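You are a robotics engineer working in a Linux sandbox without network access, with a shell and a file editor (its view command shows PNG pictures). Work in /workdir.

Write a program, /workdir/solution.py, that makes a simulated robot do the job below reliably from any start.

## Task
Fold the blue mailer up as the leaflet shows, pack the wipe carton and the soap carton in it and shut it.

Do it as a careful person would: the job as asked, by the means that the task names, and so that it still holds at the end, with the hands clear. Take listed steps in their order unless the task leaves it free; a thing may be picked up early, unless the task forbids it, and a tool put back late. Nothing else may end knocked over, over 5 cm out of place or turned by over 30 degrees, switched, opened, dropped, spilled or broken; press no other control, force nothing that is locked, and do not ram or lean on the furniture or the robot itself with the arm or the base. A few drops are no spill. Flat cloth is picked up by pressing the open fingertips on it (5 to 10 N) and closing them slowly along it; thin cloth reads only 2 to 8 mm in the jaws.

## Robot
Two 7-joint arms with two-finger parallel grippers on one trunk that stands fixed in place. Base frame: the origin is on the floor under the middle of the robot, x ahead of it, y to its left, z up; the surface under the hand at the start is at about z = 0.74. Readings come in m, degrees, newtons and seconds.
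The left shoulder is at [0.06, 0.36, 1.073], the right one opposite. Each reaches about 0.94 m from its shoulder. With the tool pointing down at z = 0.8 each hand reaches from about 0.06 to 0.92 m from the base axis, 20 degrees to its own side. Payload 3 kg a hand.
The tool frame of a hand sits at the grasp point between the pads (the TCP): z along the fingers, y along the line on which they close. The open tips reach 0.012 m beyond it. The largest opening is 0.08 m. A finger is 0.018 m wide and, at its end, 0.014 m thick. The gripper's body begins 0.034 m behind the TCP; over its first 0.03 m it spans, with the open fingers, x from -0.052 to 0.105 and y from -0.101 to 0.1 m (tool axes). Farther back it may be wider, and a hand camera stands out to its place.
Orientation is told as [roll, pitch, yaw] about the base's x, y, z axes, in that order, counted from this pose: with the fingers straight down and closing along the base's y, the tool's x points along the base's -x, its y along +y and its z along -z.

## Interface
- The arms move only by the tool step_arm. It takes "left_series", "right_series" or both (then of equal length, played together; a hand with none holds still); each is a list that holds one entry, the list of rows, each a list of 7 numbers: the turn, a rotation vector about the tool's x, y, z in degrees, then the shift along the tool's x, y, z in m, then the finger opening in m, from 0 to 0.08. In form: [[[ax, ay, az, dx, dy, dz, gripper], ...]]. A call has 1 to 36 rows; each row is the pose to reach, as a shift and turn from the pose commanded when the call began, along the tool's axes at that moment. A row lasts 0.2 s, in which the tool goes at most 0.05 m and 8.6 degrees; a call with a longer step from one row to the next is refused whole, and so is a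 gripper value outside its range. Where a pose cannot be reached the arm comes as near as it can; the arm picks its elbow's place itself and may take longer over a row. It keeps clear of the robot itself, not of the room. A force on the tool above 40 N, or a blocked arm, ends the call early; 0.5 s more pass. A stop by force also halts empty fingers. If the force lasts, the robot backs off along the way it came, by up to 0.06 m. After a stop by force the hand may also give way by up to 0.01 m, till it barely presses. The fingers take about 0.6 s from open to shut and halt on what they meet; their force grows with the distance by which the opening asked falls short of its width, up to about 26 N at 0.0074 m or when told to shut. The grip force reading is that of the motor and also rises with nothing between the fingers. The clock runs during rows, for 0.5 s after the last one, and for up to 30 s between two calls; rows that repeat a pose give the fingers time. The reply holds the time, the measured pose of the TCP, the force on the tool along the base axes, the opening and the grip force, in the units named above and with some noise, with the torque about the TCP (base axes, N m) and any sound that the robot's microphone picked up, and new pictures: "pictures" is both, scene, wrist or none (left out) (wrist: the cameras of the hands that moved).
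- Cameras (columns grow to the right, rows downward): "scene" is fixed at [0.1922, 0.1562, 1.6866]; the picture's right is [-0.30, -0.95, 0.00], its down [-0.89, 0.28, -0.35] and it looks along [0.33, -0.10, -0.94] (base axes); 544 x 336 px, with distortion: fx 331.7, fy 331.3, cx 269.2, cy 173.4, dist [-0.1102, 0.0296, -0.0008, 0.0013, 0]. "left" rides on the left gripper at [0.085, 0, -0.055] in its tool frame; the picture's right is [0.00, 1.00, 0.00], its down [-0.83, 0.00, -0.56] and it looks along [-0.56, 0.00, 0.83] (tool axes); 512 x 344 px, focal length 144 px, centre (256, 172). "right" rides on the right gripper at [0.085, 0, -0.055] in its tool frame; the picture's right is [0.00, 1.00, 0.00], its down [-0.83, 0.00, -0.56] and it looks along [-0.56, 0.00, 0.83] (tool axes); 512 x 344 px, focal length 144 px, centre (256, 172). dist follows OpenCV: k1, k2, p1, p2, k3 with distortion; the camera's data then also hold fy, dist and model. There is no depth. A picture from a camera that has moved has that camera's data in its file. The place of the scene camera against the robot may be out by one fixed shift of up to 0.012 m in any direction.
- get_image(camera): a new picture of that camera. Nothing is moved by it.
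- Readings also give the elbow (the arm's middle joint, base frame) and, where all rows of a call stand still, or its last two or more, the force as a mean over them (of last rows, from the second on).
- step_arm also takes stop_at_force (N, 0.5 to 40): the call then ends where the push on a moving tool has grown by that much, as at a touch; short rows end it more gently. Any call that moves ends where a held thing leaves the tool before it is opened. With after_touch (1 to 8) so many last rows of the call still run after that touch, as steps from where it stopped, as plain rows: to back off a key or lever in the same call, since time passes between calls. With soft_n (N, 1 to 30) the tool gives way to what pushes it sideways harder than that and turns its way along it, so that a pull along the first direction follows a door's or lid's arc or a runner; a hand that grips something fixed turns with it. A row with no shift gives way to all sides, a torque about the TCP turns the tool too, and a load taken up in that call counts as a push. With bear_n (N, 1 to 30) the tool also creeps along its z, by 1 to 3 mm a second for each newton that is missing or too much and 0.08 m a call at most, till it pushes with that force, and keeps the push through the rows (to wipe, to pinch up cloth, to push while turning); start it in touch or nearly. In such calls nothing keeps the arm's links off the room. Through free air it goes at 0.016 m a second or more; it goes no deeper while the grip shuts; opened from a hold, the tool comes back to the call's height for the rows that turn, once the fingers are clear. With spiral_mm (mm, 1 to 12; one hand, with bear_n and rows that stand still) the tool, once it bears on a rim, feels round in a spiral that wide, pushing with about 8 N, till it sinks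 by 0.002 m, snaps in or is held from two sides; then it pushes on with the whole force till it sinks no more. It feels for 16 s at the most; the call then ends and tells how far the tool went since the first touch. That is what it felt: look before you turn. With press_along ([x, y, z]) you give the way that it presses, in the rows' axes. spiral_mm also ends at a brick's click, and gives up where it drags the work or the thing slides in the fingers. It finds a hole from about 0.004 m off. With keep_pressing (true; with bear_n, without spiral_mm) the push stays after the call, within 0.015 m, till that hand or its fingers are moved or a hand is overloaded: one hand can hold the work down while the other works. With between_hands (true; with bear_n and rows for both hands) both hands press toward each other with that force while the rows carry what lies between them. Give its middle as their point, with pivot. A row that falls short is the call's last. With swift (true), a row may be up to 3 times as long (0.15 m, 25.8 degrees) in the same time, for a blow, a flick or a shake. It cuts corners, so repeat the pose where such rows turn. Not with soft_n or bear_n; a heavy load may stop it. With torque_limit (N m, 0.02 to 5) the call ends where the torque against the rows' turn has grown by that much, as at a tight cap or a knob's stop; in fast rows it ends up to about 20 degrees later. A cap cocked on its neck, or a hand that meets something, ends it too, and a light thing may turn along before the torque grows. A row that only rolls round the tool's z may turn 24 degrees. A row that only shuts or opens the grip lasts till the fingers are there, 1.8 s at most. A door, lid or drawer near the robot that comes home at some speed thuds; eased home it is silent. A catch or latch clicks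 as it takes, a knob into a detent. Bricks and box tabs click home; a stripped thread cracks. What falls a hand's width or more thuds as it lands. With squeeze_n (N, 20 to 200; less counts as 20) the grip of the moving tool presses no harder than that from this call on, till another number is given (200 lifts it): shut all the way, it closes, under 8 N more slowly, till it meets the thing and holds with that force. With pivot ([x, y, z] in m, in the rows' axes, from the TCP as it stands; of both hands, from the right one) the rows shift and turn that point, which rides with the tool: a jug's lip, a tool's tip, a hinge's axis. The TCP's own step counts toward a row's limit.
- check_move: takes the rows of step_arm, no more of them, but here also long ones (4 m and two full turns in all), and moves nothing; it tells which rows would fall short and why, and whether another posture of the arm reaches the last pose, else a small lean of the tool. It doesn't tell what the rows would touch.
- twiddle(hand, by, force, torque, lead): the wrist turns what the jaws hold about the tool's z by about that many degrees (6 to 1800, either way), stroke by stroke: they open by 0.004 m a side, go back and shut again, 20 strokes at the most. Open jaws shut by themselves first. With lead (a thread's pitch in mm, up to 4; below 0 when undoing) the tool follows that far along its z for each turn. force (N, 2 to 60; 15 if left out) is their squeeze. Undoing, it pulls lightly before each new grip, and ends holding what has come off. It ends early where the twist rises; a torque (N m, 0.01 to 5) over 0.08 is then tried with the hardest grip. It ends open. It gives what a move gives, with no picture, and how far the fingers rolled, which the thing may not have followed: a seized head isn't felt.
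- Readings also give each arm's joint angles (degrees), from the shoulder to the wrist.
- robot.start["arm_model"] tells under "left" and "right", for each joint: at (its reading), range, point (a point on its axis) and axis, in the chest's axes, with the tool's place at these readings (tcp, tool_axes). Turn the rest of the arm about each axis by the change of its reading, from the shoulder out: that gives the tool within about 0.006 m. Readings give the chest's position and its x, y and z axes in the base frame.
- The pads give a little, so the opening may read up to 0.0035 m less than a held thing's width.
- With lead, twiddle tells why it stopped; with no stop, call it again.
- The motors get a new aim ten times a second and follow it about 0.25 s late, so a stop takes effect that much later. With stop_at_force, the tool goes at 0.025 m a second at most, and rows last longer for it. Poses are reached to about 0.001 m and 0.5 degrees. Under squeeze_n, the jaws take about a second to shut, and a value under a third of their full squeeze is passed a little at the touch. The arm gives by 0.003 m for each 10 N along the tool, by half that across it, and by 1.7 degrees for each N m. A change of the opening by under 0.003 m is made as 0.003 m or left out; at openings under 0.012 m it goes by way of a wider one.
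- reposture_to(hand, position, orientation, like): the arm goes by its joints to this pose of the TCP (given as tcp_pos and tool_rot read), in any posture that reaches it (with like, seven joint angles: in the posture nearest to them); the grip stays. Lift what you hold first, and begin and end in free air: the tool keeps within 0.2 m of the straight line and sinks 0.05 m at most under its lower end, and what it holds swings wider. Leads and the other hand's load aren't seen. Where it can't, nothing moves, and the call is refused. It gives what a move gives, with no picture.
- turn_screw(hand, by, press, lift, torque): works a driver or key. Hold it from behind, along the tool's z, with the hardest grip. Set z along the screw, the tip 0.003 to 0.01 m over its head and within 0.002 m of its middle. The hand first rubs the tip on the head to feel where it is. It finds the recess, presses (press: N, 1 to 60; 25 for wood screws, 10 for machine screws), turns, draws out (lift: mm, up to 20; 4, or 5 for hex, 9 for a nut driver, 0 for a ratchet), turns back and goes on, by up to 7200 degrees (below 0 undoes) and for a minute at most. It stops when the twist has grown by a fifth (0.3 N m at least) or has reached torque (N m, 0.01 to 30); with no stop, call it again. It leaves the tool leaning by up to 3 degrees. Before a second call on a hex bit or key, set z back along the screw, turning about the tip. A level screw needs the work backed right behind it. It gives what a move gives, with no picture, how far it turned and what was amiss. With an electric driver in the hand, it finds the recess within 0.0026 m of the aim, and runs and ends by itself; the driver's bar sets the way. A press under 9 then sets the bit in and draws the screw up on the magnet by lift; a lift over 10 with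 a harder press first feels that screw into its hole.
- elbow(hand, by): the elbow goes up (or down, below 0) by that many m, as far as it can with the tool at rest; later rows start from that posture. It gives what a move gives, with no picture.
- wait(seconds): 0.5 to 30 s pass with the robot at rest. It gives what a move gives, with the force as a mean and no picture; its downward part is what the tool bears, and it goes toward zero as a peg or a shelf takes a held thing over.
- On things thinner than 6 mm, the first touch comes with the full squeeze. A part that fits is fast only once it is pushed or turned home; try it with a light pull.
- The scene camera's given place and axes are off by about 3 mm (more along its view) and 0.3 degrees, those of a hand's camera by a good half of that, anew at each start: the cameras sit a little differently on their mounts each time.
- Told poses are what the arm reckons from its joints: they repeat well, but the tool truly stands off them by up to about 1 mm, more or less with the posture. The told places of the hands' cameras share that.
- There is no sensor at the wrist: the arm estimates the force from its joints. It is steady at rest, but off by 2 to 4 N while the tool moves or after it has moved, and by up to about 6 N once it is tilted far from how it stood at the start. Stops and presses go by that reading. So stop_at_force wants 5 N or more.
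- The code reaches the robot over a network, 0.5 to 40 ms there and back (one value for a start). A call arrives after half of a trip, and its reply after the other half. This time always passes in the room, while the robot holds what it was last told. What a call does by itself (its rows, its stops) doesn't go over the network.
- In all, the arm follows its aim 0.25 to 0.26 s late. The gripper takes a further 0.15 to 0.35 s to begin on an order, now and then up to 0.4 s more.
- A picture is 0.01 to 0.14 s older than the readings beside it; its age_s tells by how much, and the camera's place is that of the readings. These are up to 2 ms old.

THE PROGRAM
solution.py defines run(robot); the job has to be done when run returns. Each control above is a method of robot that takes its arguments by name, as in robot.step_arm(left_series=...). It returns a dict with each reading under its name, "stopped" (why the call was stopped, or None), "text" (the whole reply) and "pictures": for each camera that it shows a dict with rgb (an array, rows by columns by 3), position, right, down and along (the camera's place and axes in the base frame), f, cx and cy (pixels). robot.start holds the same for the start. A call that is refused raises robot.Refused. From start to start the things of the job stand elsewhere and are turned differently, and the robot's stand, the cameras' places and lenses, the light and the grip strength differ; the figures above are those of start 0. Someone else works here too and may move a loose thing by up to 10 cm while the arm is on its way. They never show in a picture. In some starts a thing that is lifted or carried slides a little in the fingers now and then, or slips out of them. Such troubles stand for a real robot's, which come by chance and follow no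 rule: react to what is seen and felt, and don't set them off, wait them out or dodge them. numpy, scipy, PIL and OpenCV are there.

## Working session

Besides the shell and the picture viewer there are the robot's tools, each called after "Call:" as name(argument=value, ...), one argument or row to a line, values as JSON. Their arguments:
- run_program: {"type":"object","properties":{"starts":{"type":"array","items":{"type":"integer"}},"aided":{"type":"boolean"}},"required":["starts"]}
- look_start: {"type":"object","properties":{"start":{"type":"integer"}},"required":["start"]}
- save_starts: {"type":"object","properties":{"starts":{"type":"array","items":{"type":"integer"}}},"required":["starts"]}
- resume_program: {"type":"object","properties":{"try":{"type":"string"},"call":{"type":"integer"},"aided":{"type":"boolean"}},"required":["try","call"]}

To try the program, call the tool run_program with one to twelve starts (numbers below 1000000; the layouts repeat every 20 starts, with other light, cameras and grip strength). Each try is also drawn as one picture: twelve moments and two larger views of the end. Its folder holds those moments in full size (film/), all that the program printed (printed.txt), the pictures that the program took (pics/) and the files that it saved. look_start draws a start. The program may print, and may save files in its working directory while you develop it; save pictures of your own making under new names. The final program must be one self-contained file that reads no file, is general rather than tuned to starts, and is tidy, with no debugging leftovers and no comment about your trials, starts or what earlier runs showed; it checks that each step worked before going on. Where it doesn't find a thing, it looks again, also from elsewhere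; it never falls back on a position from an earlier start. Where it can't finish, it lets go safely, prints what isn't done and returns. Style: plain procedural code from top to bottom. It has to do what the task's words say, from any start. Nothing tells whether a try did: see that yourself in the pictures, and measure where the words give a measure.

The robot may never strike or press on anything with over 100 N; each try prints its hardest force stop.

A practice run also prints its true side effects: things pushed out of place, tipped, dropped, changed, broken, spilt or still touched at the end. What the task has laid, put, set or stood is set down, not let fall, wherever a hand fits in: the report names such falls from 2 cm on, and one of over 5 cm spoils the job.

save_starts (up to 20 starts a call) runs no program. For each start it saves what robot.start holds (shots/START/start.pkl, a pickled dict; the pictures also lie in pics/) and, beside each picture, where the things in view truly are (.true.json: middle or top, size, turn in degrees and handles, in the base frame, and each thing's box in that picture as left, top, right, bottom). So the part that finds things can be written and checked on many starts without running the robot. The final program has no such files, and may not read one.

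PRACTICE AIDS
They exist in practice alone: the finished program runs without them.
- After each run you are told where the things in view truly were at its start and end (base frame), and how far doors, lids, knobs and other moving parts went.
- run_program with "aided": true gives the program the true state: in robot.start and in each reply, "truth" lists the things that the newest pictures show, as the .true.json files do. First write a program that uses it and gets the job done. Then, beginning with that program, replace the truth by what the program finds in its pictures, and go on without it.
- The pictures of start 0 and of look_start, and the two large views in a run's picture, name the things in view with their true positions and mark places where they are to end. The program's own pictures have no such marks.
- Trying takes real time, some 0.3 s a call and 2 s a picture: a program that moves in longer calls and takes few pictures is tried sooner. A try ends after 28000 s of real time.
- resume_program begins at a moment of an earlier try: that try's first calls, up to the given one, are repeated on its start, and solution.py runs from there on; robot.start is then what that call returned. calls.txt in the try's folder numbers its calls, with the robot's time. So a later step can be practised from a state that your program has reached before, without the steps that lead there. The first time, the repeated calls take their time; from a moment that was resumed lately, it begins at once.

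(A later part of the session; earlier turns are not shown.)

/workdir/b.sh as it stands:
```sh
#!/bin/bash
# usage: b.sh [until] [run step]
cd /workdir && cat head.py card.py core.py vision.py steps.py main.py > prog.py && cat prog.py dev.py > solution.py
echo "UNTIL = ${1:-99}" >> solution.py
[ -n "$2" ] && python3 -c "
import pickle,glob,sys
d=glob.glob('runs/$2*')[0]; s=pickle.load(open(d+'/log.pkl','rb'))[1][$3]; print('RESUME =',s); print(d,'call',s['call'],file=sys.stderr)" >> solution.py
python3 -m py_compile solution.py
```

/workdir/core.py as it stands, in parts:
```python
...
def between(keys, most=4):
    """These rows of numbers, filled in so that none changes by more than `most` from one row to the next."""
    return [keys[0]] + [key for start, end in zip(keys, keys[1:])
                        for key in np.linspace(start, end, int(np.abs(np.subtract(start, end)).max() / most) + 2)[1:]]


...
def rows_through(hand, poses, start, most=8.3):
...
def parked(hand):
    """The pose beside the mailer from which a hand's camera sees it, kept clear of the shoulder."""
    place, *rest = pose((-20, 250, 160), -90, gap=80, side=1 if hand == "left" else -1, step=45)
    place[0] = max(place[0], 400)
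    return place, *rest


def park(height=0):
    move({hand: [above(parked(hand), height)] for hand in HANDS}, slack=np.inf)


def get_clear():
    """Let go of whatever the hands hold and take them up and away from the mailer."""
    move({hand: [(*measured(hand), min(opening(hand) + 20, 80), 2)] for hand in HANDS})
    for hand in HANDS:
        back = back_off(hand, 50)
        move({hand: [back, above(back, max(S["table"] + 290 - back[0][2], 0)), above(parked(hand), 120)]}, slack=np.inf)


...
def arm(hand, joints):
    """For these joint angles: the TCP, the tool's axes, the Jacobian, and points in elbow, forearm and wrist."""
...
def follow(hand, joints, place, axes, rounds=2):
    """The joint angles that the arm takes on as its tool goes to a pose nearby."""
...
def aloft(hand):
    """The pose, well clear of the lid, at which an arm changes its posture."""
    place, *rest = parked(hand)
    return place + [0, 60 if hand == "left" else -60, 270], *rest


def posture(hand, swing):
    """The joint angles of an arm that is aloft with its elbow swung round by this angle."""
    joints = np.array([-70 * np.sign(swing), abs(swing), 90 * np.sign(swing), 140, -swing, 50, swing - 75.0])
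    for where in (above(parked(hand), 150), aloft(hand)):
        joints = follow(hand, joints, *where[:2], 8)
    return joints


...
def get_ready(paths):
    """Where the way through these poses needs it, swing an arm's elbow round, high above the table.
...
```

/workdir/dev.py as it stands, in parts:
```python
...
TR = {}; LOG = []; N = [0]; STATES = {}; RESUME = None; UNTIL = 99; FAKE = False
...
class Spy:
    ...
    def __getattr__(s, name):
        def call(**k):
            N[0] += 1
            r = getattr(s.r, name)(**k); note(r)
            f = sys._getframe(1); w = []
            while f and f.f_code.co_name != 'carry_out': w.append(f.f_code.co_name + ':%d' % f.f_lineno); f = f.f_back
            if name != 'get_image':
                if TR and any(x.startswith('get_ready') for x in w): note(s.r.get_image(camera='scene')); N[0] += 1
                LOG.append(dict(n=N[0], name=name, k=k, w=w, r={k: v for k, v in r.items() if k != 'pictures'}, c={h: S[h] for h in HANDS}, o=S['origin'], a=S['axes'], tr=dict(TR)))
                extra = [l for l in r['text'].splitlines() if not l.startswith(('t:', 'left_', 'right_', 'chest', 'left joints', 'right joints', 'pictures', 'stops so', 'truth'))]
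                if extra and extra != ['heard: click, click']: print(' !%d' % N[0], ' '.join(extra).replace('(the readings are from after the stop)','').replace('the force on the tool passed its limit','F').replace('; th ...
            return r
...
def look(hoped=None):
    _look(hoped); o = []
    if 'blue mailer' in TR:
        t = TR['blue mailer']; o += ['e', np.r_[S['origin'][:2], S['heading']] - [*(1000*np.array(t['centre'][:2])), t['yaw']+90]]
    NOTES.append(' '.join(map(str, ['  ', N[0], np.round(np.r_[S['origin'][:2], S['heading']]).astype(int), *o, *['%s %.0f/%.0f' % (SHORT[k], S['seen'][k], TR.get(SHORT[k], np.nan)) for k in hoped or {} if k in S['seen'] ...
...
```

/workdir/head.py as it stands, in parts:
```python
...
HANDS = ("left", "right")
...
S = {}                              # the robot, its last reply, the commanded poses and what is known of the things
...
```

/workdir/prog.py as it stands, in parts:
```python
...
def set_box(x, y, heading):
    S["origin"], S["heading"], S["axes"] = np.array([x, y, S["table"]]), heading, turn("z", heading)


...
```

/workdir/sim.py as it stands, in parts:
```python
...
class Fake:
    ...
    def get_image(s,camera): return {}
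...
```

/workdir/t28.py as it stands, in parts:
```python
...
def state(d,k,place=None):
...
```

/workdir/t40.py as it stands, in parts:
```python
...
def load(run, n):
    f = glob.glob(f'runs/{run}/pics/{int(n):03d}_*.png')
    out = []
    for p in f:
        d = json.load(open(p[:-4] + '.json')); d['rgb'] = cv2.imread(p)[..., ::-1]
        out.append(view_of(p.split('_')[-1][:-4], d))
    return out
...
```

```bash
cd /workdir && cat > t44.py <<'EOF'
from t28 import *
d = 'runs/080_start409'; state(d, 8)
BODY = np.array([*product((-35, 35), (-101, 101), (-34, -100)), *product((105,), (-45, 45), (-34, -100)), *product((-55, 55), (-55, 55), (-100, -200)), (0, 55, 12), (0, -55, 12)])
for place in ((430, 0, 0), (440, 110, 0), (440, 170, -38), (520, -40, 12), (380, -20, -20)):
    set_box(*place)
    for hand in HANDS:
        P = {s: posture(hand, s) for s in range(-45, 76, 15)}; R = []
        for (s, a), (t, b) in product(P.items(), repeat=2):
            if s >= t: continue
            K = between([a, P[0], b] if abs(a - b).max() > 190 else [a, b], 6); r = []
            for q in K:
                p, ax, _, bulk = arm(hand, q)
                l = (p + BODY @ ax.T - S['origin']) @ S['axes']
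                dist = np.minimum(np.linalg.norm(np.maximum(np.abs(l - [64, 0, 100]) - [0, 146, 70], 0), axis=1), np.linalg.norm(np.maximum(np.abs(l - [35, 0, 100]) - [30, 93, 145], 0), axis=1))
                r.append((dist.min(), s, t, l[dist.argmin()].round().tolist(), l[:, 2].min()))
            R.append((*min(r)[:4], min(x[4] for x in r)))
        print(place, hand, *['%.0f %d>%d %s low %.0f |' % r for r in sorted(R)[:3]], 'lowest %.0f' % min(r[4] for r in R))
EOF
python3 t44.py
```

```text
(430, 0, 0) left 27 -45>75 [57.0, 166.0, 188.0] low 130 | 27 -30>75 [57.0, 166.0, 188.0] low 130 | 27 -15>75 [57.0, 166.0, 188.0] low 130 | lowest 130
(430, 0, 0) right 27 -45>75 [57.0, -166.0, 188.0] low 130 | 27 -30>75 [57.0, -166.0, 188.0] low 130 | 27 -15>75 [57.0, -166.0, 188.0] low 130 | lowest 130
(440, 110, 0) left 18 -45>75 [77.0, 158.0, 172.0] low 123 | 18 -30>75 [77.0, 158.0, 172.0] low 123 | 18 -15>75 [77.0, 158.0, 172.0] low 123 | lowest 123
(440, 110, 0) right 65 -45>75 [51.0, -185.0, 220.0] low 156 | 65 -30>75 [51.0, -185.0, 220.0] low 163 | 65 -15>75 [51.0, -185.0, 220.0] low 166 | lowest 156
(440, 170, -38) left 44 -45>75 [85.0, 152.0, 208.0] low 185 | 44 -30>75 [85.0, 152.0, 208.0] low 185 | 44 -15>75 [85.0, 152.0, 208.0] low 185 | lowest 185
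(440, 170, -38) right 73 -45>75 [18.0, -130.0, 308.0] low 160 | 73 -30>75 [18.0, -130.0, 308.0] low 176 | 73 -15>75 [18.0, -130.0, 308.0] low 183 | lowest 160
(520, -40, 12) left 61 -45>75 [58.0, 181.0, 220.0] low 165 | 61 -30>75 [58.0, 181.0, 220.0] low 167 | 61 -15>75 [58.0, 181.0, 220.0] low 167 | lowest 165
(520, -40, 12) right 42 -45>75 [51.0, -172.0, 200.0] low 188 | 42 -30>75 [51.0, -172.0, 200.0] low 188 | 42 -15>75 [51.0, -172.0, 200.0] low 188 | lowest 188
(380, -20, -20) left 33 -45>75 [63.0, 167.0, 195.0] low 147 | 33 -30>75 [63.0, 167.0, 195.0] low 147 | 33 -15>75 [63.0, 167.0, 195.0] low 147 | lowest 147
(380, -20, -20) right 36 -45>75 [38.0, -127.0, 256.0] low 136 | 36 -30>75 [38.0, -127.0, 256.0] low 139 | 36 -15>75 [38.0, -127.0, 256.0] low 139 | lowest 136
```

```bash
cd /workdir && sed -i 's/else -60, 270\]/else -60, 320]/' core.py && ./b.sh && python3 t44.py | cut -c1-80; timeout 250 python3 t31.py '[0,2,4,5,6,7,10,11,12,13]' 0 2>&1 | grep -v '^    '
cat >> solution.py <<'EOF'

_carry2 = carry_out
def carry_out(what, *a):
    global choose_postures
    if what == 'roll the left wall':
        rng = np.random.default_rng(N[0]); keep = choose_postures; hits, refused, rates, errs = [], 0, [], []
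        for k in range(24):
            hand = HANDS[k % 2]; swing = (-45, 75, -15, 0, 60, 0, -30, 30)[k // 2 % 8]; goal = posture(hand, swing)
            choose_postures = lambda paths: (30, {hand: goal})
            before = 1000 * np.array(TR['blue mailer']['centre']); n = len(LOG)
            try: get_ready({})
            except (Trouble, S['robot'].Refused) as e: print(k, e); refused += 1; get_clear(); park(); continue
            for p, e in zip(LOG[n:], LOG[n + 1:]):
                if e['name'] == 'reposture_to': rates.append(e['r']['t'] - p['r']['t'])
            q = goal
            for place, axes, _ in rows_through(hand, [parked(hand)], aloft(hand)): q = follow(hand, q, place, axes)
            errs.append(np.abs(q - S['last'][hand + '_joint angles']).max())
            S['robot'].get_image(camera='right')
            m = TR['blue mailer']; d = 1000 * np.array(m['centre']) - before
            if np.linalg.norm(d) > 2.5: hits.append((k, swing, d[:2].round().tolist())); set_box(*(before + d)[:2], m['yaw'] + 90)
        print('hits', hits, 'refused', refused, 'hop time', np.percentile(rates, [0, 50, 90, 99, 100]), 'posture error', np.percentile(errs, [50, 100]))
        choose_postures = keep; look()
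    _carry2(what, *a)
EOF
sed -i "s/if TR and any(x.startswith('get_ready') for x in w)/if False and any(x.startswith('get_ready') for x in w)/" solution.py dev.py
```

```text
(430, 0, 0) left 42 -45>75 [54.0, 180.0, 193.0] low 180 | 42 -30>75 [54.0, 180.0
(430, 0, 0) right 42 -45>75 [54.0, -180.0, 193.0] low 180 | 42 -30>75 [54.0, -18
(440, 110, 0) left 28 -45>75 [75.0, 162.0, 191.0] low 174 | 28 -30>75 [75.0, 162
(440, 110, 0) right 72 -45>75 [31.0, -151.0, 288.0] low 207 | 72 -30>75 [31.0, -
(440, 170, -38) left 88 -45>75 [111.0, 162.0, 274.0] low 246 | 88 -30>75 [111.0,
(440, 170, -38) right 100 -45>75 [-18.0, -161.0, 316.0] low 216 | 100 -30>75 [-1
(520, -40, 12) left 68 -45>75 [35.0, 143.0, 291.0] low 215 | 68 -30>75 [35.0, 14
(520, -40, 12) right 79 -45>75 [79.0, -165.0, 272.0] low 247 | 79 -30>75 [79.0, 
(380, -20, -20) left 46 -45>75 [57.0, 170.0, 208.0] low 199 | 46 -30>75 [57.0, 1
(380, -20, -20) right 53 -45>75 [68.0, -104.0, 296.0] low 186 | 53 -30>75 [68.0,
0 raise the front wall 18 [-3.  5. 21. 23. 30.]
2 raise the back wall 18 [22. 23. 24. 27. 37.]
4 fold the left ears 18 [ 5.  6. 12. 18. 22.]
5 fold the right ears 18 [12. 12. 17. 19. 23.]
6 roll the right wall 18 [22. 23. 27. 29. 34.]
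7 roll the left wall 18 [17. 17. 22. 22. 30.]
10 bend the tuck flap 18 [23. 23. 25. 26. 29.]
11 bend the left wing 18 [22. 22. 24. 25. 27.]
12 bend the right wing 18 [22. 23. 23. 26. 26.]
13 shut the lid 18 [23. 23. 24. 29. 40.]
```

Call:
run_program(
  starts=[418,412,408,414],
  aided=true,
)

```text
start 418: the program ran to its end; ended at 1234 s after 612 calls; force stops 0; side effects: none; picture: runs/082_start418/film.png
truly, at the start (base frame, m): blue mailer middle [0.419, 0.086, 0.741], turned -104.0 degrees; wipe carton middle [0.641, 0.312, 0.749], turned 44.0 degrees; blue mailer inside top [0.423, 0.085, 0.743], turned -104.0 degrees; soap carton middle [0.57, -0.183, 0.749], turned 164.0 degrees; blue mailer left inner wall middle [0.468, 0.284, 0.741], turned to 0.0 degrees (shut 90.0, open 0.0); blue mailer left wall top middle [0.46, 0.251, 0.741], turned to 0.0 degrees (shut 90.0, open 0.0); yellow t-shirt middle [0.521, 0.499, 0.772], its own corners (two of the hem, then the upper outer ends) [[0.442, 0.495, 0.741], [0.514, 0.503, 0.741], [0.57, 0.401, 0.741], [0.466, 0.576, 0.741]], the middle of its top edge [0.605, 0.477, 0.745], 20% lying open; blue mailer left outer wall middle [0.451, 0.217, 0.741], turned to 0.0 degrees (shut 90.0, open 0.0); blue mailer left front ear middle [0.358, 0.233, 0.741], turned to -0.0 degrees (shut 90.0, open 0.0); blue mailer left back ear middle [0.541, 0.188, 0.741], turned to 0.0 degrees (shut 90.0, open 0.0); blue mailer right lid wing middle [0.577, -0.072, 0.742], turned to 0.0 degrees (shut 90.0, open 0.0); mailer leaflet middle [0.839, 0.063, 0.873], turned -91.0 degrees; blue mailer tuck flap middle [0.691, 0.019, 0.742], turned to -0.0 degrees (shut 90.0, open 0.0); blue mailer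 left lid wing middle [0.632, 0.152, 0.742], turned to 0.0 degrees (shut 90.0, open 0.0); blue mailer lid middle [0.603, 0.04, 0.742], turned to 0.0 degrees (shut 90.0, open 0.0); blue mailer right back ear middle [0.48, -0.062, 0.741], turned to 0.0 degrees (shut 90.0, open 0.0)
truly, at the end (base frame, m): blue mailer left wall top middle [0.423, 0.101, 0.805], turned to 88.7 degrees (shut 90.0, open 0.0); blue mailer right wall top middle [0.424, -0.1, 0.805], turned to 87.3 degrees (shut 90.0, open 0.0); blue mailer left outer wall middle [0.422, 0.104, 0.773], turned to 89.6 degrees (shut 90.0, open 0.0); blue mailer right outer wall middle [0.424, -0.103, 0.773], turned to 89.6 degrees (shut 90.0, open 0.0); blue mailer left inner wall middle [0.423, 0.097, 0.774], turned to 90.6 degrees (shut 90.0, open 0.0); blue mailer right inner wall middle [0.424, -0.096, 0.774], turned to 92.1 degrees (shut 90.0, open 0.0); blue mailer lid middle [0.423, 0.0, 0.803], turned to 90.5 degrees (shut 90.0, open 0.0); blue mailer tuck flap middle [0.362, 0.0, 0.773], turned to 89.8 degrees (shut 90.0, open 0.0); blue mailer front wall middle [0.359, 0.0, 0.773], turned to 89.3 degrees (shut 90.0, open 0.0); blue mailer back wall middle [0.486, 0.001, 0.773], turned to 91.1 degrees (shut 90.0, open 0.0); yellow t-shirt middle [0.521, 0.499, 0.772], its own corners (two of the hem, then the upper outer ends) [[0.442, 0.495, 0.741], [0.514, 0.503, 0.741], [0.57, 0.401, 0.741], [0.466, 0.576, 0.741]], the middle of its top edge [0.605, 0.477, 0.745], 20% lying open
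truly, parts that move: blue mailer left inner wall turns from 90 (shut) to 0 (open) degrees: 0 at the start, 0 to 108.6 on the way, 90.6 at the end; blue mailer left wall top turns from 90 (shut) to 0 (open) degrees: 0 at the start, -0.3 to 98 on the way, 88.7 at the end; blue mailer left outer wall turns from 90 (shut) to 0 (open) degrees: 0 at the start, 0 to 89.9 on the way, 89.6 at the end; blue mailer left front ear turns from 90 (shut) to 0 (open) degrees: -0 at the start, -13.6 to 143.5 on the way, 89.6 at the end; blue mailer left back ear turns from 90 (shut) to 0 (open) degrees: 0 at the start, -1.2 to 143.6 on the way, 89.6 at the end; blue mailer right lid wing turns from 90 (shut) to 0 (open) degrees: 0 at the start, 0 to 154.2 on the way, 89.6 at the end; blue mailer tuck flap turns from 90 (shut) to 0 (open) degrees: -0 at the start, -0.5 to 154.2 on the way, 89.8 at the end; blue mailer left lid wing turns from 90 (shut) to 0 (open) degrees: 0 at the start, 0 to 156.1 on the way, 90.9 at the end
hits [] refused 0 hop time [0.7 2.  2.2 2.3 2.3] posture error [2.9 6.7]
slid -2.0 slid 2.0 The mailer is folded, packed and shut.
lid 90.5 90.5

start 412: the program ran to its end; ended at 1286 s after 642 calls; force stops 0; side effects: none; picture: runs/082_start412/film.png
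truly, at the start (base frame, m): blue mailer middle [0.441, 0.17, 0.741], turned -128.0 degrees; wipe carton middle [0.703, 0.28, 0.749], turned 122.0 degrees; blue mailer inside top [0.444, 0.167, 0.743], turned -128.0 degrees; soap carton middle [0.67, -0.184, 0.749], turned 168.0 degrees; blue mailer left front ear middle [0.446, 0.329, 0.741], turned to -0.0 degrees (shut 90.0, open 0.0); blue mailer front wall middle [0.366, 0.228, 0.741], turned to 0.0 degrees (shut 90.0, open 0.0); blue mailer left outer wall middle [0.524, 0.276, 0.741], turned to 0.0 degrees (shut 90.0, open 0.0); blue mailer left wall top middle [0.545, 0.303, 0.741], turned to 0.0 degrees (shut 90.0, open 0.0); blue mailer left inner wall middle [0.567, 0.33, 0.741], turned to 0.0 degrees (shut 90.0, open 0.0); yellow t-shirt middle [0.571, 0.499, 0.772], its own corners (two of the hem, then the upper outer ends) [[0.492, 0.495, 0.741], [0.564, 0.503, 0.741], [0.62, 0.401, 0.741], [0.516, 0.576, 0.741]], the middle of its top edge [0.655, 0.477, 0.745], 20% lying open; blue mailer right lid wing middle [0.519, -0.039, 0.741], turned to 0.0 degrees (shut 90.0, open 0.0); blue mailer tuck flap middle [0.661, -0.003, 0.741], turned to -0.0 degrees (shut 90.0, open 0.0); blue mailer left back ear middle [0.594, 0.213, 0.741], turned to 0.0 degrees (shut 90.0, open 0.0); blue mailer right front ear middle [0.287, 0.127, 0.741], turned to -0.0 degrees (shut 90.0, open 0.0); blue mailer lid middle [0.59, 0.053, 0.741], turned to -0.0 degrees (shut 90.0, open 0.0); blue mailer back wall middle [0.516, 0.111, 0.741], turned to -0.0 degrees (shut 90.0, open 0.0)
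truly, at the end (base frame, m): blue mailer right wall top middle [0.424, -0.101, 0.805], turned to 88.3 degrees (shut 90.0, open 0.0); blue mailer left wall top middle [0.425, 0.1, 0.805], turned to 89.5 degrees (shut 90.0, open 0.0); blue mailer right outer wall middle [0.424, -0.104, 0.773], turned to 89.6 degrees (shut 90.0, open 0.0); blue mailer left outer wall middle [0.425, 0.103, 0.773], turned to 89.6 degrees (shut 90.0, open 0.0); blue mailer right inner wall middle [0.424, -0.097, 0.774], turned to 91.0 degrees (shut 90.0, open 0.0); blue mailer right lid wing middle [0.424, -0.092, 0.779], turned to 90.1 degrees (shut 90.0, open 0.0); blue mailer left inner wall middle [0.425, 0.096, 0.774], turned to 89.8 degrees (shut 90.0, open 0.0); blue mailer lid middle [0.425, 0.0, 0.802], turned to 90.9 degrees (shut 90.0, open 0.0); blue mailer front wall middle [0.36, 0.0, 0.773], turned to 89.2 degrees (shut 90.0, open 0.0); yellow t-shirt middle [0.571, 0.499, 0.772], its own corners (two of the hem, then the upper outer ends) [[0.492, 0.495, 0.741], [0.564, 0.503, 0.741], [0.62, 0.401, 0.741], [0.516, 0.576, 0.741]], the middle of its top edge [0.655, 0.477, 0.745], 20% lying open
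truly, parts that move: blue mailer left front ear turns from 90 (shut) to 0 (open) degrees: -0 at the start, -12.7 to 144 on the way, 89.6 at the end; blue mailer front wall turns from 90 (shut) to 0 (open) degrees: 0 at the start, 0 to 142.3 on the way, 89.2 at the end; blue mailer left outer wall turns from 90 (shut) to 0 (open) degrees: 0 at the start, 0 to 89.9 on the way, 89.6 at the end; blue mailer left wall top turns from 90 (shut) to 0 (open) degrees: 0 at the start, -0.4 to 97.4 on the way, 89.5 at the end; blue mailer left inner wall turns from 90 (shut) to 0 (open) degrees: 0 at the start, 0 to 106.4 on the way, 89.8 at the end; blue mailer right lid wing turns from 90 (shut) to 0 (open) degrees: 0 at the start, 0 to 155.2 on the way, 90.1 at the end; blue mailer tuck flap turns from 90 (shut) to 0 (open) degrees: -0 at the start, -0.7 to 154 on the way, 89.7 at the end; blue mailer left back ear turns from 90 (shut) to 0 (open) degrees: 0 at the start, -1.2 to 143.3 on the way, 89.6 at the end
 !18 stopped in row 14 (left hand): the arm was blocked (arm near the robot's body)
Trying to raise the front wall: stopped in row 14 (left hand): the arm was blocked (arm near the robot's body); the commanded pose is now the measured one
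 !37 stopped in row 14 (left hand): the arm was blocked (arm near the robot's body)
Trying to raise the front wall: stopped in row 14 (left hand): the arm was blocked (arm near the robot's body); the commanded pose is now the measured one
hits [] refused 0 hop time [1.9 2.  2.2 2.3 2.3] posture error [2.6 7.1]
slid 2.0 slid 1.0 The mailer is folded, packed and shut.
lid 90.9 90.9

start 408: the program ran to its end; ended at 1157 s after 563 calls; force stops 0; side effects: none; picture: runs/082_start408/film.png
truly, at the start (base frame, m): blue mailer middle [0.384, -0.018, 0.741], turned -110.0 degrees; wipe carton middle [0.623, 0.216, 0.749], turned 16.0 degrees; blue mailer inside top [0.387, -0.019, 0.743], turned -110.0 degrees; soap carton middle [0.57, -0.274, 0.749], turned 134.0 degrees; blue mailer left inner wall middle [0.453, 0.174, 0.741], turned to 0.0 degrees (shut 90.0, open 0.0); blue mailer left wall top middle [0.442, 0.142, 0.741], turned to 0.0 degrees (shut 90.0, open 0.0); blue mailer left back ear middle [0.516, 0.071, 0.741], turned to 0.0 degrees (shut 90.0, open 0.0); blue mailer left outer wall middle [0.43, 0.109, 0.741], turned to 0.0 degrees (shut 90.0, open 0.0); blue mailer left lid wing middle [0.602, 0.026, 0.741], turned to 0.0 degrees (shut 90.0, open 0.0); blue mailer left front ear middle [0.339, 0.135, 0.741], turned to -0.0 degrees (shut 90.0, open 0.0); blue mailer back wall middle [0.473, -0.05, 0.741], turned to 0.0 degrees (shut 90.0, open 0.0); blue mailer right lid wing middle [0.523, -0.192, 0.741], turned to 0.0 degrees (shut 90.0, open 0.0); blue mailer right back ear middle [0.428, -0.171, 0.741], turned to 0.0 degrees (shut 90.0, open 0.0); yellow t-shirt middle [0.521, 0.4, 0.772], its own corners (two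 of the hem, then the upper outer ends) [[0.442, 0.395, 0.741], [0.514, 0.404, 0.741], [0.57, 0.301, 0.741], [0.466, 0.476, 0.741]], the middle of its top edge [0.605, 0.377, 0.745], 20% lying open; blue mailer lid middle [0.562, -0.083, 0.741], turned to 0.0 degrees (shut 90.0, open 0.0); blue mailer right inner wall middle [0.314, -0.21, 0.741], turned to 0.0 degrees (shut 90.0, open 0.0)
truly, at the end (base frame, m): blue mailer left wall top middle [0.435, 0.102, 0.805], turned to 89.9 degrees (shut 90.0, open 0.0); blue mailer right wall top middle [0.434, -0.099, 0.805], turned to 86.9 degrees (shut 90.0, open 0.0); blue mailer left outer wall middle [0.435, 0.105, 0.773], turned to 89.6 degrees (shut 90.0, open 0.0); blue mailer right outer wall middle [0.434, -0.102, 0.773], turned to 89.6 degrees (shut 90.0, open 0.0); blue mailer left inner wall middle [0.435, 0.098, 0.774], turned to 89.5 degrees (shut 90.0, open 0.0); blue mailer right inner wall middle [0.434, -0.095, 0.774], turned to 92.4 degrees (shut 90.0, open 0.0); yellow t-shirt middle [0.521, 0.4, 0.772], its own corners (two of the hem, then the upper outer ends) [[0.442, 0.395, 0.741], [0.514, 0.404, 0.741], [0.57, 0.301, 0.741], [0.466, 0.476, 0.741]], the middle of its top edge [0.605, 0.377, 0.745], 20% lying open; blue mailer lid middle [0.435, 0.001, 0.802], turned to 90.9 degrees (shut 90.0, open 0.0); blue mailer front wall middle [0.37, 0.002, 0.773], turned to 89.2 degrees (shut 90.0, open 0.0); blue mailer back wall middle [0.498, 0.001, 0.773], turned to 91.2 degrees (shut 90.0, open 0.0)
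truly, parts that move: blue mailer left inner wall turns from 90 (shut) to 0 (open) degrees: 0 at the start, 0 to 99.9 on the way, 89.5 at the end; blue mailer left wall top turns from 90 (shut) to 0 (open) degrees: 0 at the start, -0.3 to 98.7 on the way, 89.9 at the end; blue mailer left back ear turns from 90 (shut) to 0 (open) degrees: 0 at the start, -3.2 to 143.8 on the way, 89.6 at the end; blue mailer left outer wall turns from 90 (shut) to 0 (open) degrees: 0 at the start, 0 to 90 on the way, 89.6 at the end; blue mailer left lid wing turns from 90 (shut) to 0 (open) degrees: 0 at the start, 0 to 155.5 on the way, 90.5 at the end; blue mailer left front ear turns from 90 (shut) to 0 (open) degrees: -0 at the start, -13.5 to 145 on the way, 89.6 at the end; blue mailer back wall turns from 90 (shut) to 0 (open) degrees: 0 at the start, 0 to 136.7 on the way, 91.2 at the end; blue mailer right lid wing turns from 90 (shut) to 0 (open) degrees: 0 at the start, 0 to 154 on the way, 89.5 at the end
hits [] refused 0 hop time [1.9 2.1 2.2 2.2 2.7] posture error [2.3 6.4]
slid 0.0 slid 0.5 The mailer is folded, packed and shut.
lid 90.9 90.9

start 414: the program ran to its end; ended at 1188 s after 606 calls; force stops 0; side effects: none; picture: runs/082_start414/film.png
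truly, at the start (base frame, m): blue mailer middle [0.52, 0.01, 0.741], turned -90.0 degrees; wipe carton middle [0.744, 0.233, 0.749], turned 77.0 degrees; blue mailer inside top [0.524, 0.01, 0.743], turned -90.0 degrees; soap carton middle [0.713, -0.208, 0.749], turned 64.0 degrees; blue mailer right inner wall middle [0.52, -0.194, 0.741], turned to 0.0 degrees (shut 90.0, open 0.0); yellow t-shirt middle [0.621, 0.449, 0.772], its own corners (two of the hem, then the upper outer ends) [[0.542, 0.445, 0.741], [0.614, 0.453, 0.741], [0.67, 0.351, 0.741], [0.566, 0.526, 0.741]], the middle of its top edge [0.705, 0.427, 0.745], 20% lying open; blue mailer left back ear middle [0.614, 0.139, 0.741], turned to 0.0 degrees (shut 90.0, open 0.0); blue mailer left inner wall middle [0.52, 0.214, 0.741], turned to 0.0 degrees (shut 90.0, open 0.0); blue mailer right wall top middle [0.52, -0.16, 0.741], turned to 0.0 degrees (shut 90.0, open 0.0); blue mailer left wall top middle [0.52, 0.18, 0.741], turned to 0.0 degrees (shut 90.0, open 0.0); blue mailer left lid wing middle [0.711, 0.126, 0.741], turned to 0.0 degrees (shut 90.0, open 0.0); blue mailer right outer wall middle [0.52, -0.125, 0.741], turned to 0.0 degrees (shut 90.0, open 0.0); blue mailer left outer wall middle [0.52, 0.145, 0.741], turned to 0.0 degrees (shut 90.0, open 0.0); blue mailer right back ear middle [0.614, -0.119, 0.741], turned to 0.0 degrees (shut 90.0, open 0.0); blue mailer right front ear middle [0.426, -0.119, 0.741], turned to -0.0 degrees (shut 90.0, open 0.0); blue mailer right lid wing middle [0.711, -0.106, 0.741], turned to 0.0 degrees (shut 90.0, open 0.0)
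truly, at the end (base frame, m): blue mailer right wall top middle [0.425, -0.102, 0.805], turned to 88.3 degrees (shut 90.0, open 0.0); blue mailer left wall top middle [0.423, 0.099, 0.805], turned to 89.1 degrees (shut 90.0, open 0.0); blue mailer right outer wall middle [0.425, -0.105, 0.773], turned to 89.6 degrees (shut 90.0, open 0.0); blue mailer left outer wall middle [0.423, 0.102, 0.773], turned to 89.6 degrees (shut 90.0, open 0.0); blue mailer right lid wing middle [0.425, -0.094, 0.779], turned to 89.4 degrees (shut 90.0, open 0.0); blue mailer right inner wall middle [0.425, -0.098, 0.774], turned to 91.0 degrees (shut 90.0, open 0.0); blue mailer left inner wall middle [0.423, 0.095, 0.774], turned to 90.2 degrees (shut 90.0, open 0.0); blue mailer lid middle [0.424, -0.002, 0.802], turned to 90.9 degrees (shut 90.0, open 0.0); blue mailer tuck flap middle [0.363, -0.002, 0.772], turned to 90.2 degrees (shut 90.0, open 0.0); blue mailer front wall middle [0.36, -0.002, 0.773], turned to 89.2 degrees (shut 90.0, open 0.0); blue mailer back wall middle [0.487, -0.001, 0.773], turned to 91.2 degrees (shut 90.0, open 0.0); yellow t-shirt middle [0.621, 0.449, 0.772], its own corners (two of the hem, then the upper outer ends) [[0.542, 0.445, 0.741], [0.614, 0.453, 0.741], [0.67, 0.351, 0.741], [0.566, 0.526, 0.741]], the middle of its top edge [0.705, 0.427, 0.745], 20% lying open
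truly, parts that move: blue mailer right inner wall turns from 90 (shut) to 0 (open) degrees: 0 at the start, 0 to 111.1 on the way, 91 at the end; blue mailer left back ear turns from 90 (shut) to 0 (open) degrees: 0 at the start, -3.1 to 144 on the way, 89.6 at the end; blue mailer left inner wall turns from 90 (shut) to 0 (open) degrees: 0 at the start, 0 to 110.3 on the way, 90.2 at the end; blue mailer right wall top turns from 90 (shut) to 0 (open) degrees: 0 at the start, -0.4 to 95.4 on the way, 88.3 at the end; blue mailer left wall top turns from 90 (shut) to 0 (open) degrees: 0 at the start, -0.5 to 98 on the way, 89.1 at the end; blue mailer left lid wing turns from 90 (shut) to 0 (open) degrees: 0 at the start, 0 to 155.2 on the way, 90.2 at the end; blue mailer right outer wall turns from 90 (shut) to 0 (open) degrees: 0 at the start, 0 to 90.5 on the way, 89.6 at the end; blue mailer left outer wall turns from 90 (shut) to 0 (open) degrees: 0 at the start, 0 to 90.4 on the way, 89.6 at the end
 !46 left hand out of reach, approached as far as the arm can: row 4 (row 4: the arm would meet the other arm; short by 0.013 m and 0.0
hits [] refused 0 hop time [1.9 2.  2.2 2.6 2.7] posture error [2.3 6.8]
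slid 0.0 slid 1.5  !463 stopped in row 5 (right hand): the held thing left the tool
Trying to pack the soap carton: stopped in row 5 (right hand): the held thing left the tool; the commanded pose is now the measured one
slid 1.5 The mailer is folded, packed and shut.
lid 90.9 90.9
```

```bash
cd /workdir && cat > jl.py <<'EOF'
import pickle, numpy as np, sys, glob
np.set_printoptions(precision=0, suppress=True, linewidth=200)
L, ST = pickle.load(open(glob.glob('runs/%s/log.pkl' % sys.argv[1])[0], 'rb'))
print(sys.argv[1], {k: v['call'] for k, v in ST.items()})
for e in L:
    if int(sys.argv[2]) <= e['n'] <= int(sys.argv[3]):
        print(e['n'], e['name'][:4], [w for w in e['w'] if not w.startswith('move')][0], *[f"{h[0]} {np.array(e['r'][h + '_joint angles'])} {1000 * np.array(e['r'][h + '_tcp_pos'])} {np.array(e['r'][h + '_tool_rot'])}" for h in ('left', 'right') if h + '_series' in e['k'] or e['k'].get('hand') == h])
EOF
python3 jl.py 082_start412 5 19; python3 jl.py 082_start412 45 66 | cut -c1-150;  python3 jl.py 075_start312 5 22; python3 jl.py 082_start414 40 48
```

```text
082_start412 {0: 4, 1: 77, 2: 99, 3: 128, 4: 161, 5: 179, 6: 197, 7: 424, 8: 467, 9: 492, 10: 536, 11: 581, 12: 595, 13: 617}
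5 step get_ready:299 l [   3.   -7.  -11.  102.   -1.   84. -135.] [ 579.  439. 1231.] [  -0.    0. -128.]
6 repo get_ready:303 l [ -28.    4.   24.  102.   -8.   86. -130.] [ 598.  422. 1143.] [ -13.   -2. -128.]
7 repo get_ready:303 l [ -68.   13.   69.  102.  -14.   87. -126.] [ 601.  418. 1123.] [ -12.   -6. -129.]
8 repo get_ready:303 l [-103.   28.  111.  101.  -26.   90. -117.] [ 579.  439. 1232.] [  -0.   -0. -128.]
9 step get_ready:307 l [ -73.   29.   72.  131.  -39.   47. -103.] [579. 378. 912.] [  -0.    0. -128.]
10 step press_down:614 r [ 18.  50.  36.  88.  -8.  52. -93.] [507. 180. 854.] [  0. -21. 142.]
13 step press_down:616 r [ 21.  60.  32.  84. -10.  45. -95.] [507. 180. 759.] [  0. -21. 142.]
14 step feel_height:598 r [ 21.  60.  32.  84. -10.  45. -95.] [508. 180. 758.] [  0. -21. 142.]
15 step press_down:618 r [ 21.  60.  32.  84. -10.  45. -95.] [508. 180. 757.] [ -0. -21. 142.]
18 step raise_flap:656 l [ -73.    6.   76.  170.  -35.   13. -178.] [354. 297. 810.] [ -0.  -2. 144.]
19 step get_clear:210 l [ -74.    6.   76.  170.  -35.   13. -178.] [354. 297. 810.] [ -0.  -2. 144.] r [ 21.  60.  32.  85. -11.  45. -95.] [508. 180. 758.] [ -0. -21. 142.]
082_start412 {0: 4, 1: 77, 2: 99, 3: 128, 4: 161, 5: 179, 6: 197, 7: 424, 8: 467, 9: 492, 10: 536, 11: 581, 12: 595, 13: 617}
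45 step get_ready:299 l [-124.   13.  122.  102.  -11.   85. -128.] [ 579.  438. 1232.] [   0.    0. -128.]
46 repo get_ready:303 l [ -82.    6.   78.  102.   -7.   84. -132.] [ 597.  432. 1159.] [  -7.   -4. -128.]
47 repo get_ready:303 l [ -62.    0.   56.  102.   -4.   84. -134.] [ 595.  430. 1172.] [  -8.   -2. -128.]
48 repo get_ready:303 l [  -4.   -6.   -4.  102.   -0.   84. -136.] [ 580.  438. 1232.] [  -0.   -0. -128.]
49 repo get_ready:303 l [  13.    1.  -25.  102.    4.   85. -140.] [ 592.  451. 1162.] [  -2.   -9. -128.]
50 repo get_ready:303 l [  59.    7.  -73.  102.    8.   85. -143.] [ 594.  451. 1152.] [  -5.   -8. -127.]
51 repo get_ready:303 l [  95.   19. -115.  102.   17.   87. -150.] [ 579.  438. 1232.] [   0.   -0. -128.]
52 step get_ready:307 l [  64.   23.  -66.  131.   31.   43. -152.] [580. 379. 912.] [  -0.   -0. -128.]
53 step press_down:614 r [  4.  63.  57.  86. -34.  57. -80.] [507. 181. 854.] [  0. -21. 142.]
56 step press_down:616 r [  7.  72.  52.  83. -38.  51. -81.] [507. 181. 759.] [  0. -21. 142.]
57 step feel_height:598 r [  8.  72.  52.  82. -38.  51. -81.] [507. 181. 757.] [  0. -21. 142.]
58 step press_down:618 r [  8.  72.  52.  83. -38.  51. -81.] [507. 181. 757.] [ -0. -21. 142.]
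61 step raise_flap:656 l [ 88.  35. -54. 158.  87.  29. -89.] [358. 298. 755.] [ -1.   2. -41.]
62 step feel_height:598 l [ 88.  36. -54. 158.  88.  28. -89.] [358. 298. 753.] [ -0.   2. -41.]
63 step raise_flap:658 l [ 88.  36. -54. 158.  86.  29. -88.] [364. 294. 754.] [ -1.   2. -41.]
64 step raise_flap:661 l [ 88.  36. -54. 157.  86.  29. -88.] [364. 293. 754.] [ -1.   2. -41.]
65 step raise_flap:661 l [ 88.  36. -54. 157.  86.  29. -88.] [365. 293. 754.] [ -1.   2. -41.]
66 step raise_flap:661 l [ 88.  36. -54. 157.  86.  29. -87.] [365. 293. 754.] [ -1.   2. -40.]
075_start312 {0: 4, 1: 35, 2: 54, 3: 84, 4: 115, 5: 133, 6: 154, 7: 191, 8: 222, 9: 247, 10: 340, 11: 378, 12: 392, 13: 412}
5 step get_ready:286 l [   2.   -4.   -4.  125.   -0.   59. -130.] [ 579.  379. 1062.] [   0.    0. -128.]
6 repo get_ready:287 l [  95.   24. -103.  124.   26.   64. -149.] [ 579.  379. 1062.] [  -0.    0. -128.]
7 step get_ready:289 l [  67.   26.  -69.  131.   36.   45. -155.] [579. 379. 912.] [  -0.    0. -128.]
8 step get_ready:286 r [ 28. -11.  17. 132.   4.  58.  -9.] [ 400.  -15. 1061.] [-0. -0. 52.]
9 repo get_ready:287 r [-55.  38. 109. 129. -38.  70.  22.] [ 400.  -16. 1062.] [ 0. -0. 52.]
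10 step get_ready:289 r [-38.  34.  82. 137. -48.  50.  26.] [400. -15. 913.] [ 0.  0. 52.]
11 step press_down:588 r [ -3.  76.  72.  84. -53.  66. -72.] [508. 181. 855.] [  0. -21. 142.]
14 step press_down:590 r [  0.  83.  66.  81. -57.  60. -74.] [508. 180. 760.] [  0. -21. 142.]
15 step feel_height:572 r [  1.  84.  66.  81. -57.  60. -74.] [508. 180. 757.] [  0. -21. 142.]
16 step press_down:592 r [  1.  83.  66.  81. -57.  60. -74.] [508. 180. 757.] [ -0. -21. 142.]
19 step raise_flap:630 l [ 93.  40. -58. 158.  89.  34. -89.] [358. 298. 755.] [ -1.   2. -40.]
20 step feel_height:572 l [ 93.  40. -58. 158.  90.  34. -89.] [358. 298. 753.] [ -1.   2. -40.]
21 step raise_flap:632 l [ 93.  40. -58. 158.  89.  34. -88.] [363. 295. 754.] [ -1.   2. -40.]
22 step raise_flap:635 l [ 93.  40. -58. 157.  89.  34. -88.] [364. 294. 754.] [ -1.   2. -40.]
082_start414 {0: 4, 1: 34, 2: 50, 3: 78, 4: 106, 5: 132, 6: 150, 7: 377, 8: 419, 9: 444, 10: 513, 11: 553, 12: 567, 13: 581}
40 step press_down:618 r [ 10.  29.  10. 138.  14.  12. -85.] [ 520. -188.  756.] [-0. -8. 90.]
43 step crease:772 l [-26.  56.  66. 125. -71.  53. -94.] [454.   9. 804.] [   0.   -0. -180.]
44 step crease:772 l [-23.  59.  62. 119. -72.  53. -98.] [488.   9. 784.] [   0.    0. -180.]
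45 step crease:772 l [-25.  55.  65. 129. -73.  51. -89.] [418.   6. 798.] [   0.   -0. -180.]
46 step let_go:624 l [-32.  50.  76. 132. -64.  56. -93.] [417.   5. 865.] [   0.   -0. -180.] r [ 10.  29.  10. 138.  14.  12. -85.] [ 520. -189.  756.] [-0. -8. 90.]
47 step park:205 l [-79.  35.  90. 143. -50.  49. -42.] [500. 260. 913.] [  0.   0. -90.] r [ 18.  17.  -3. 145.   4.  18. -78.] [ 500. -240.  804.] [ 0. -0. 90.]
```

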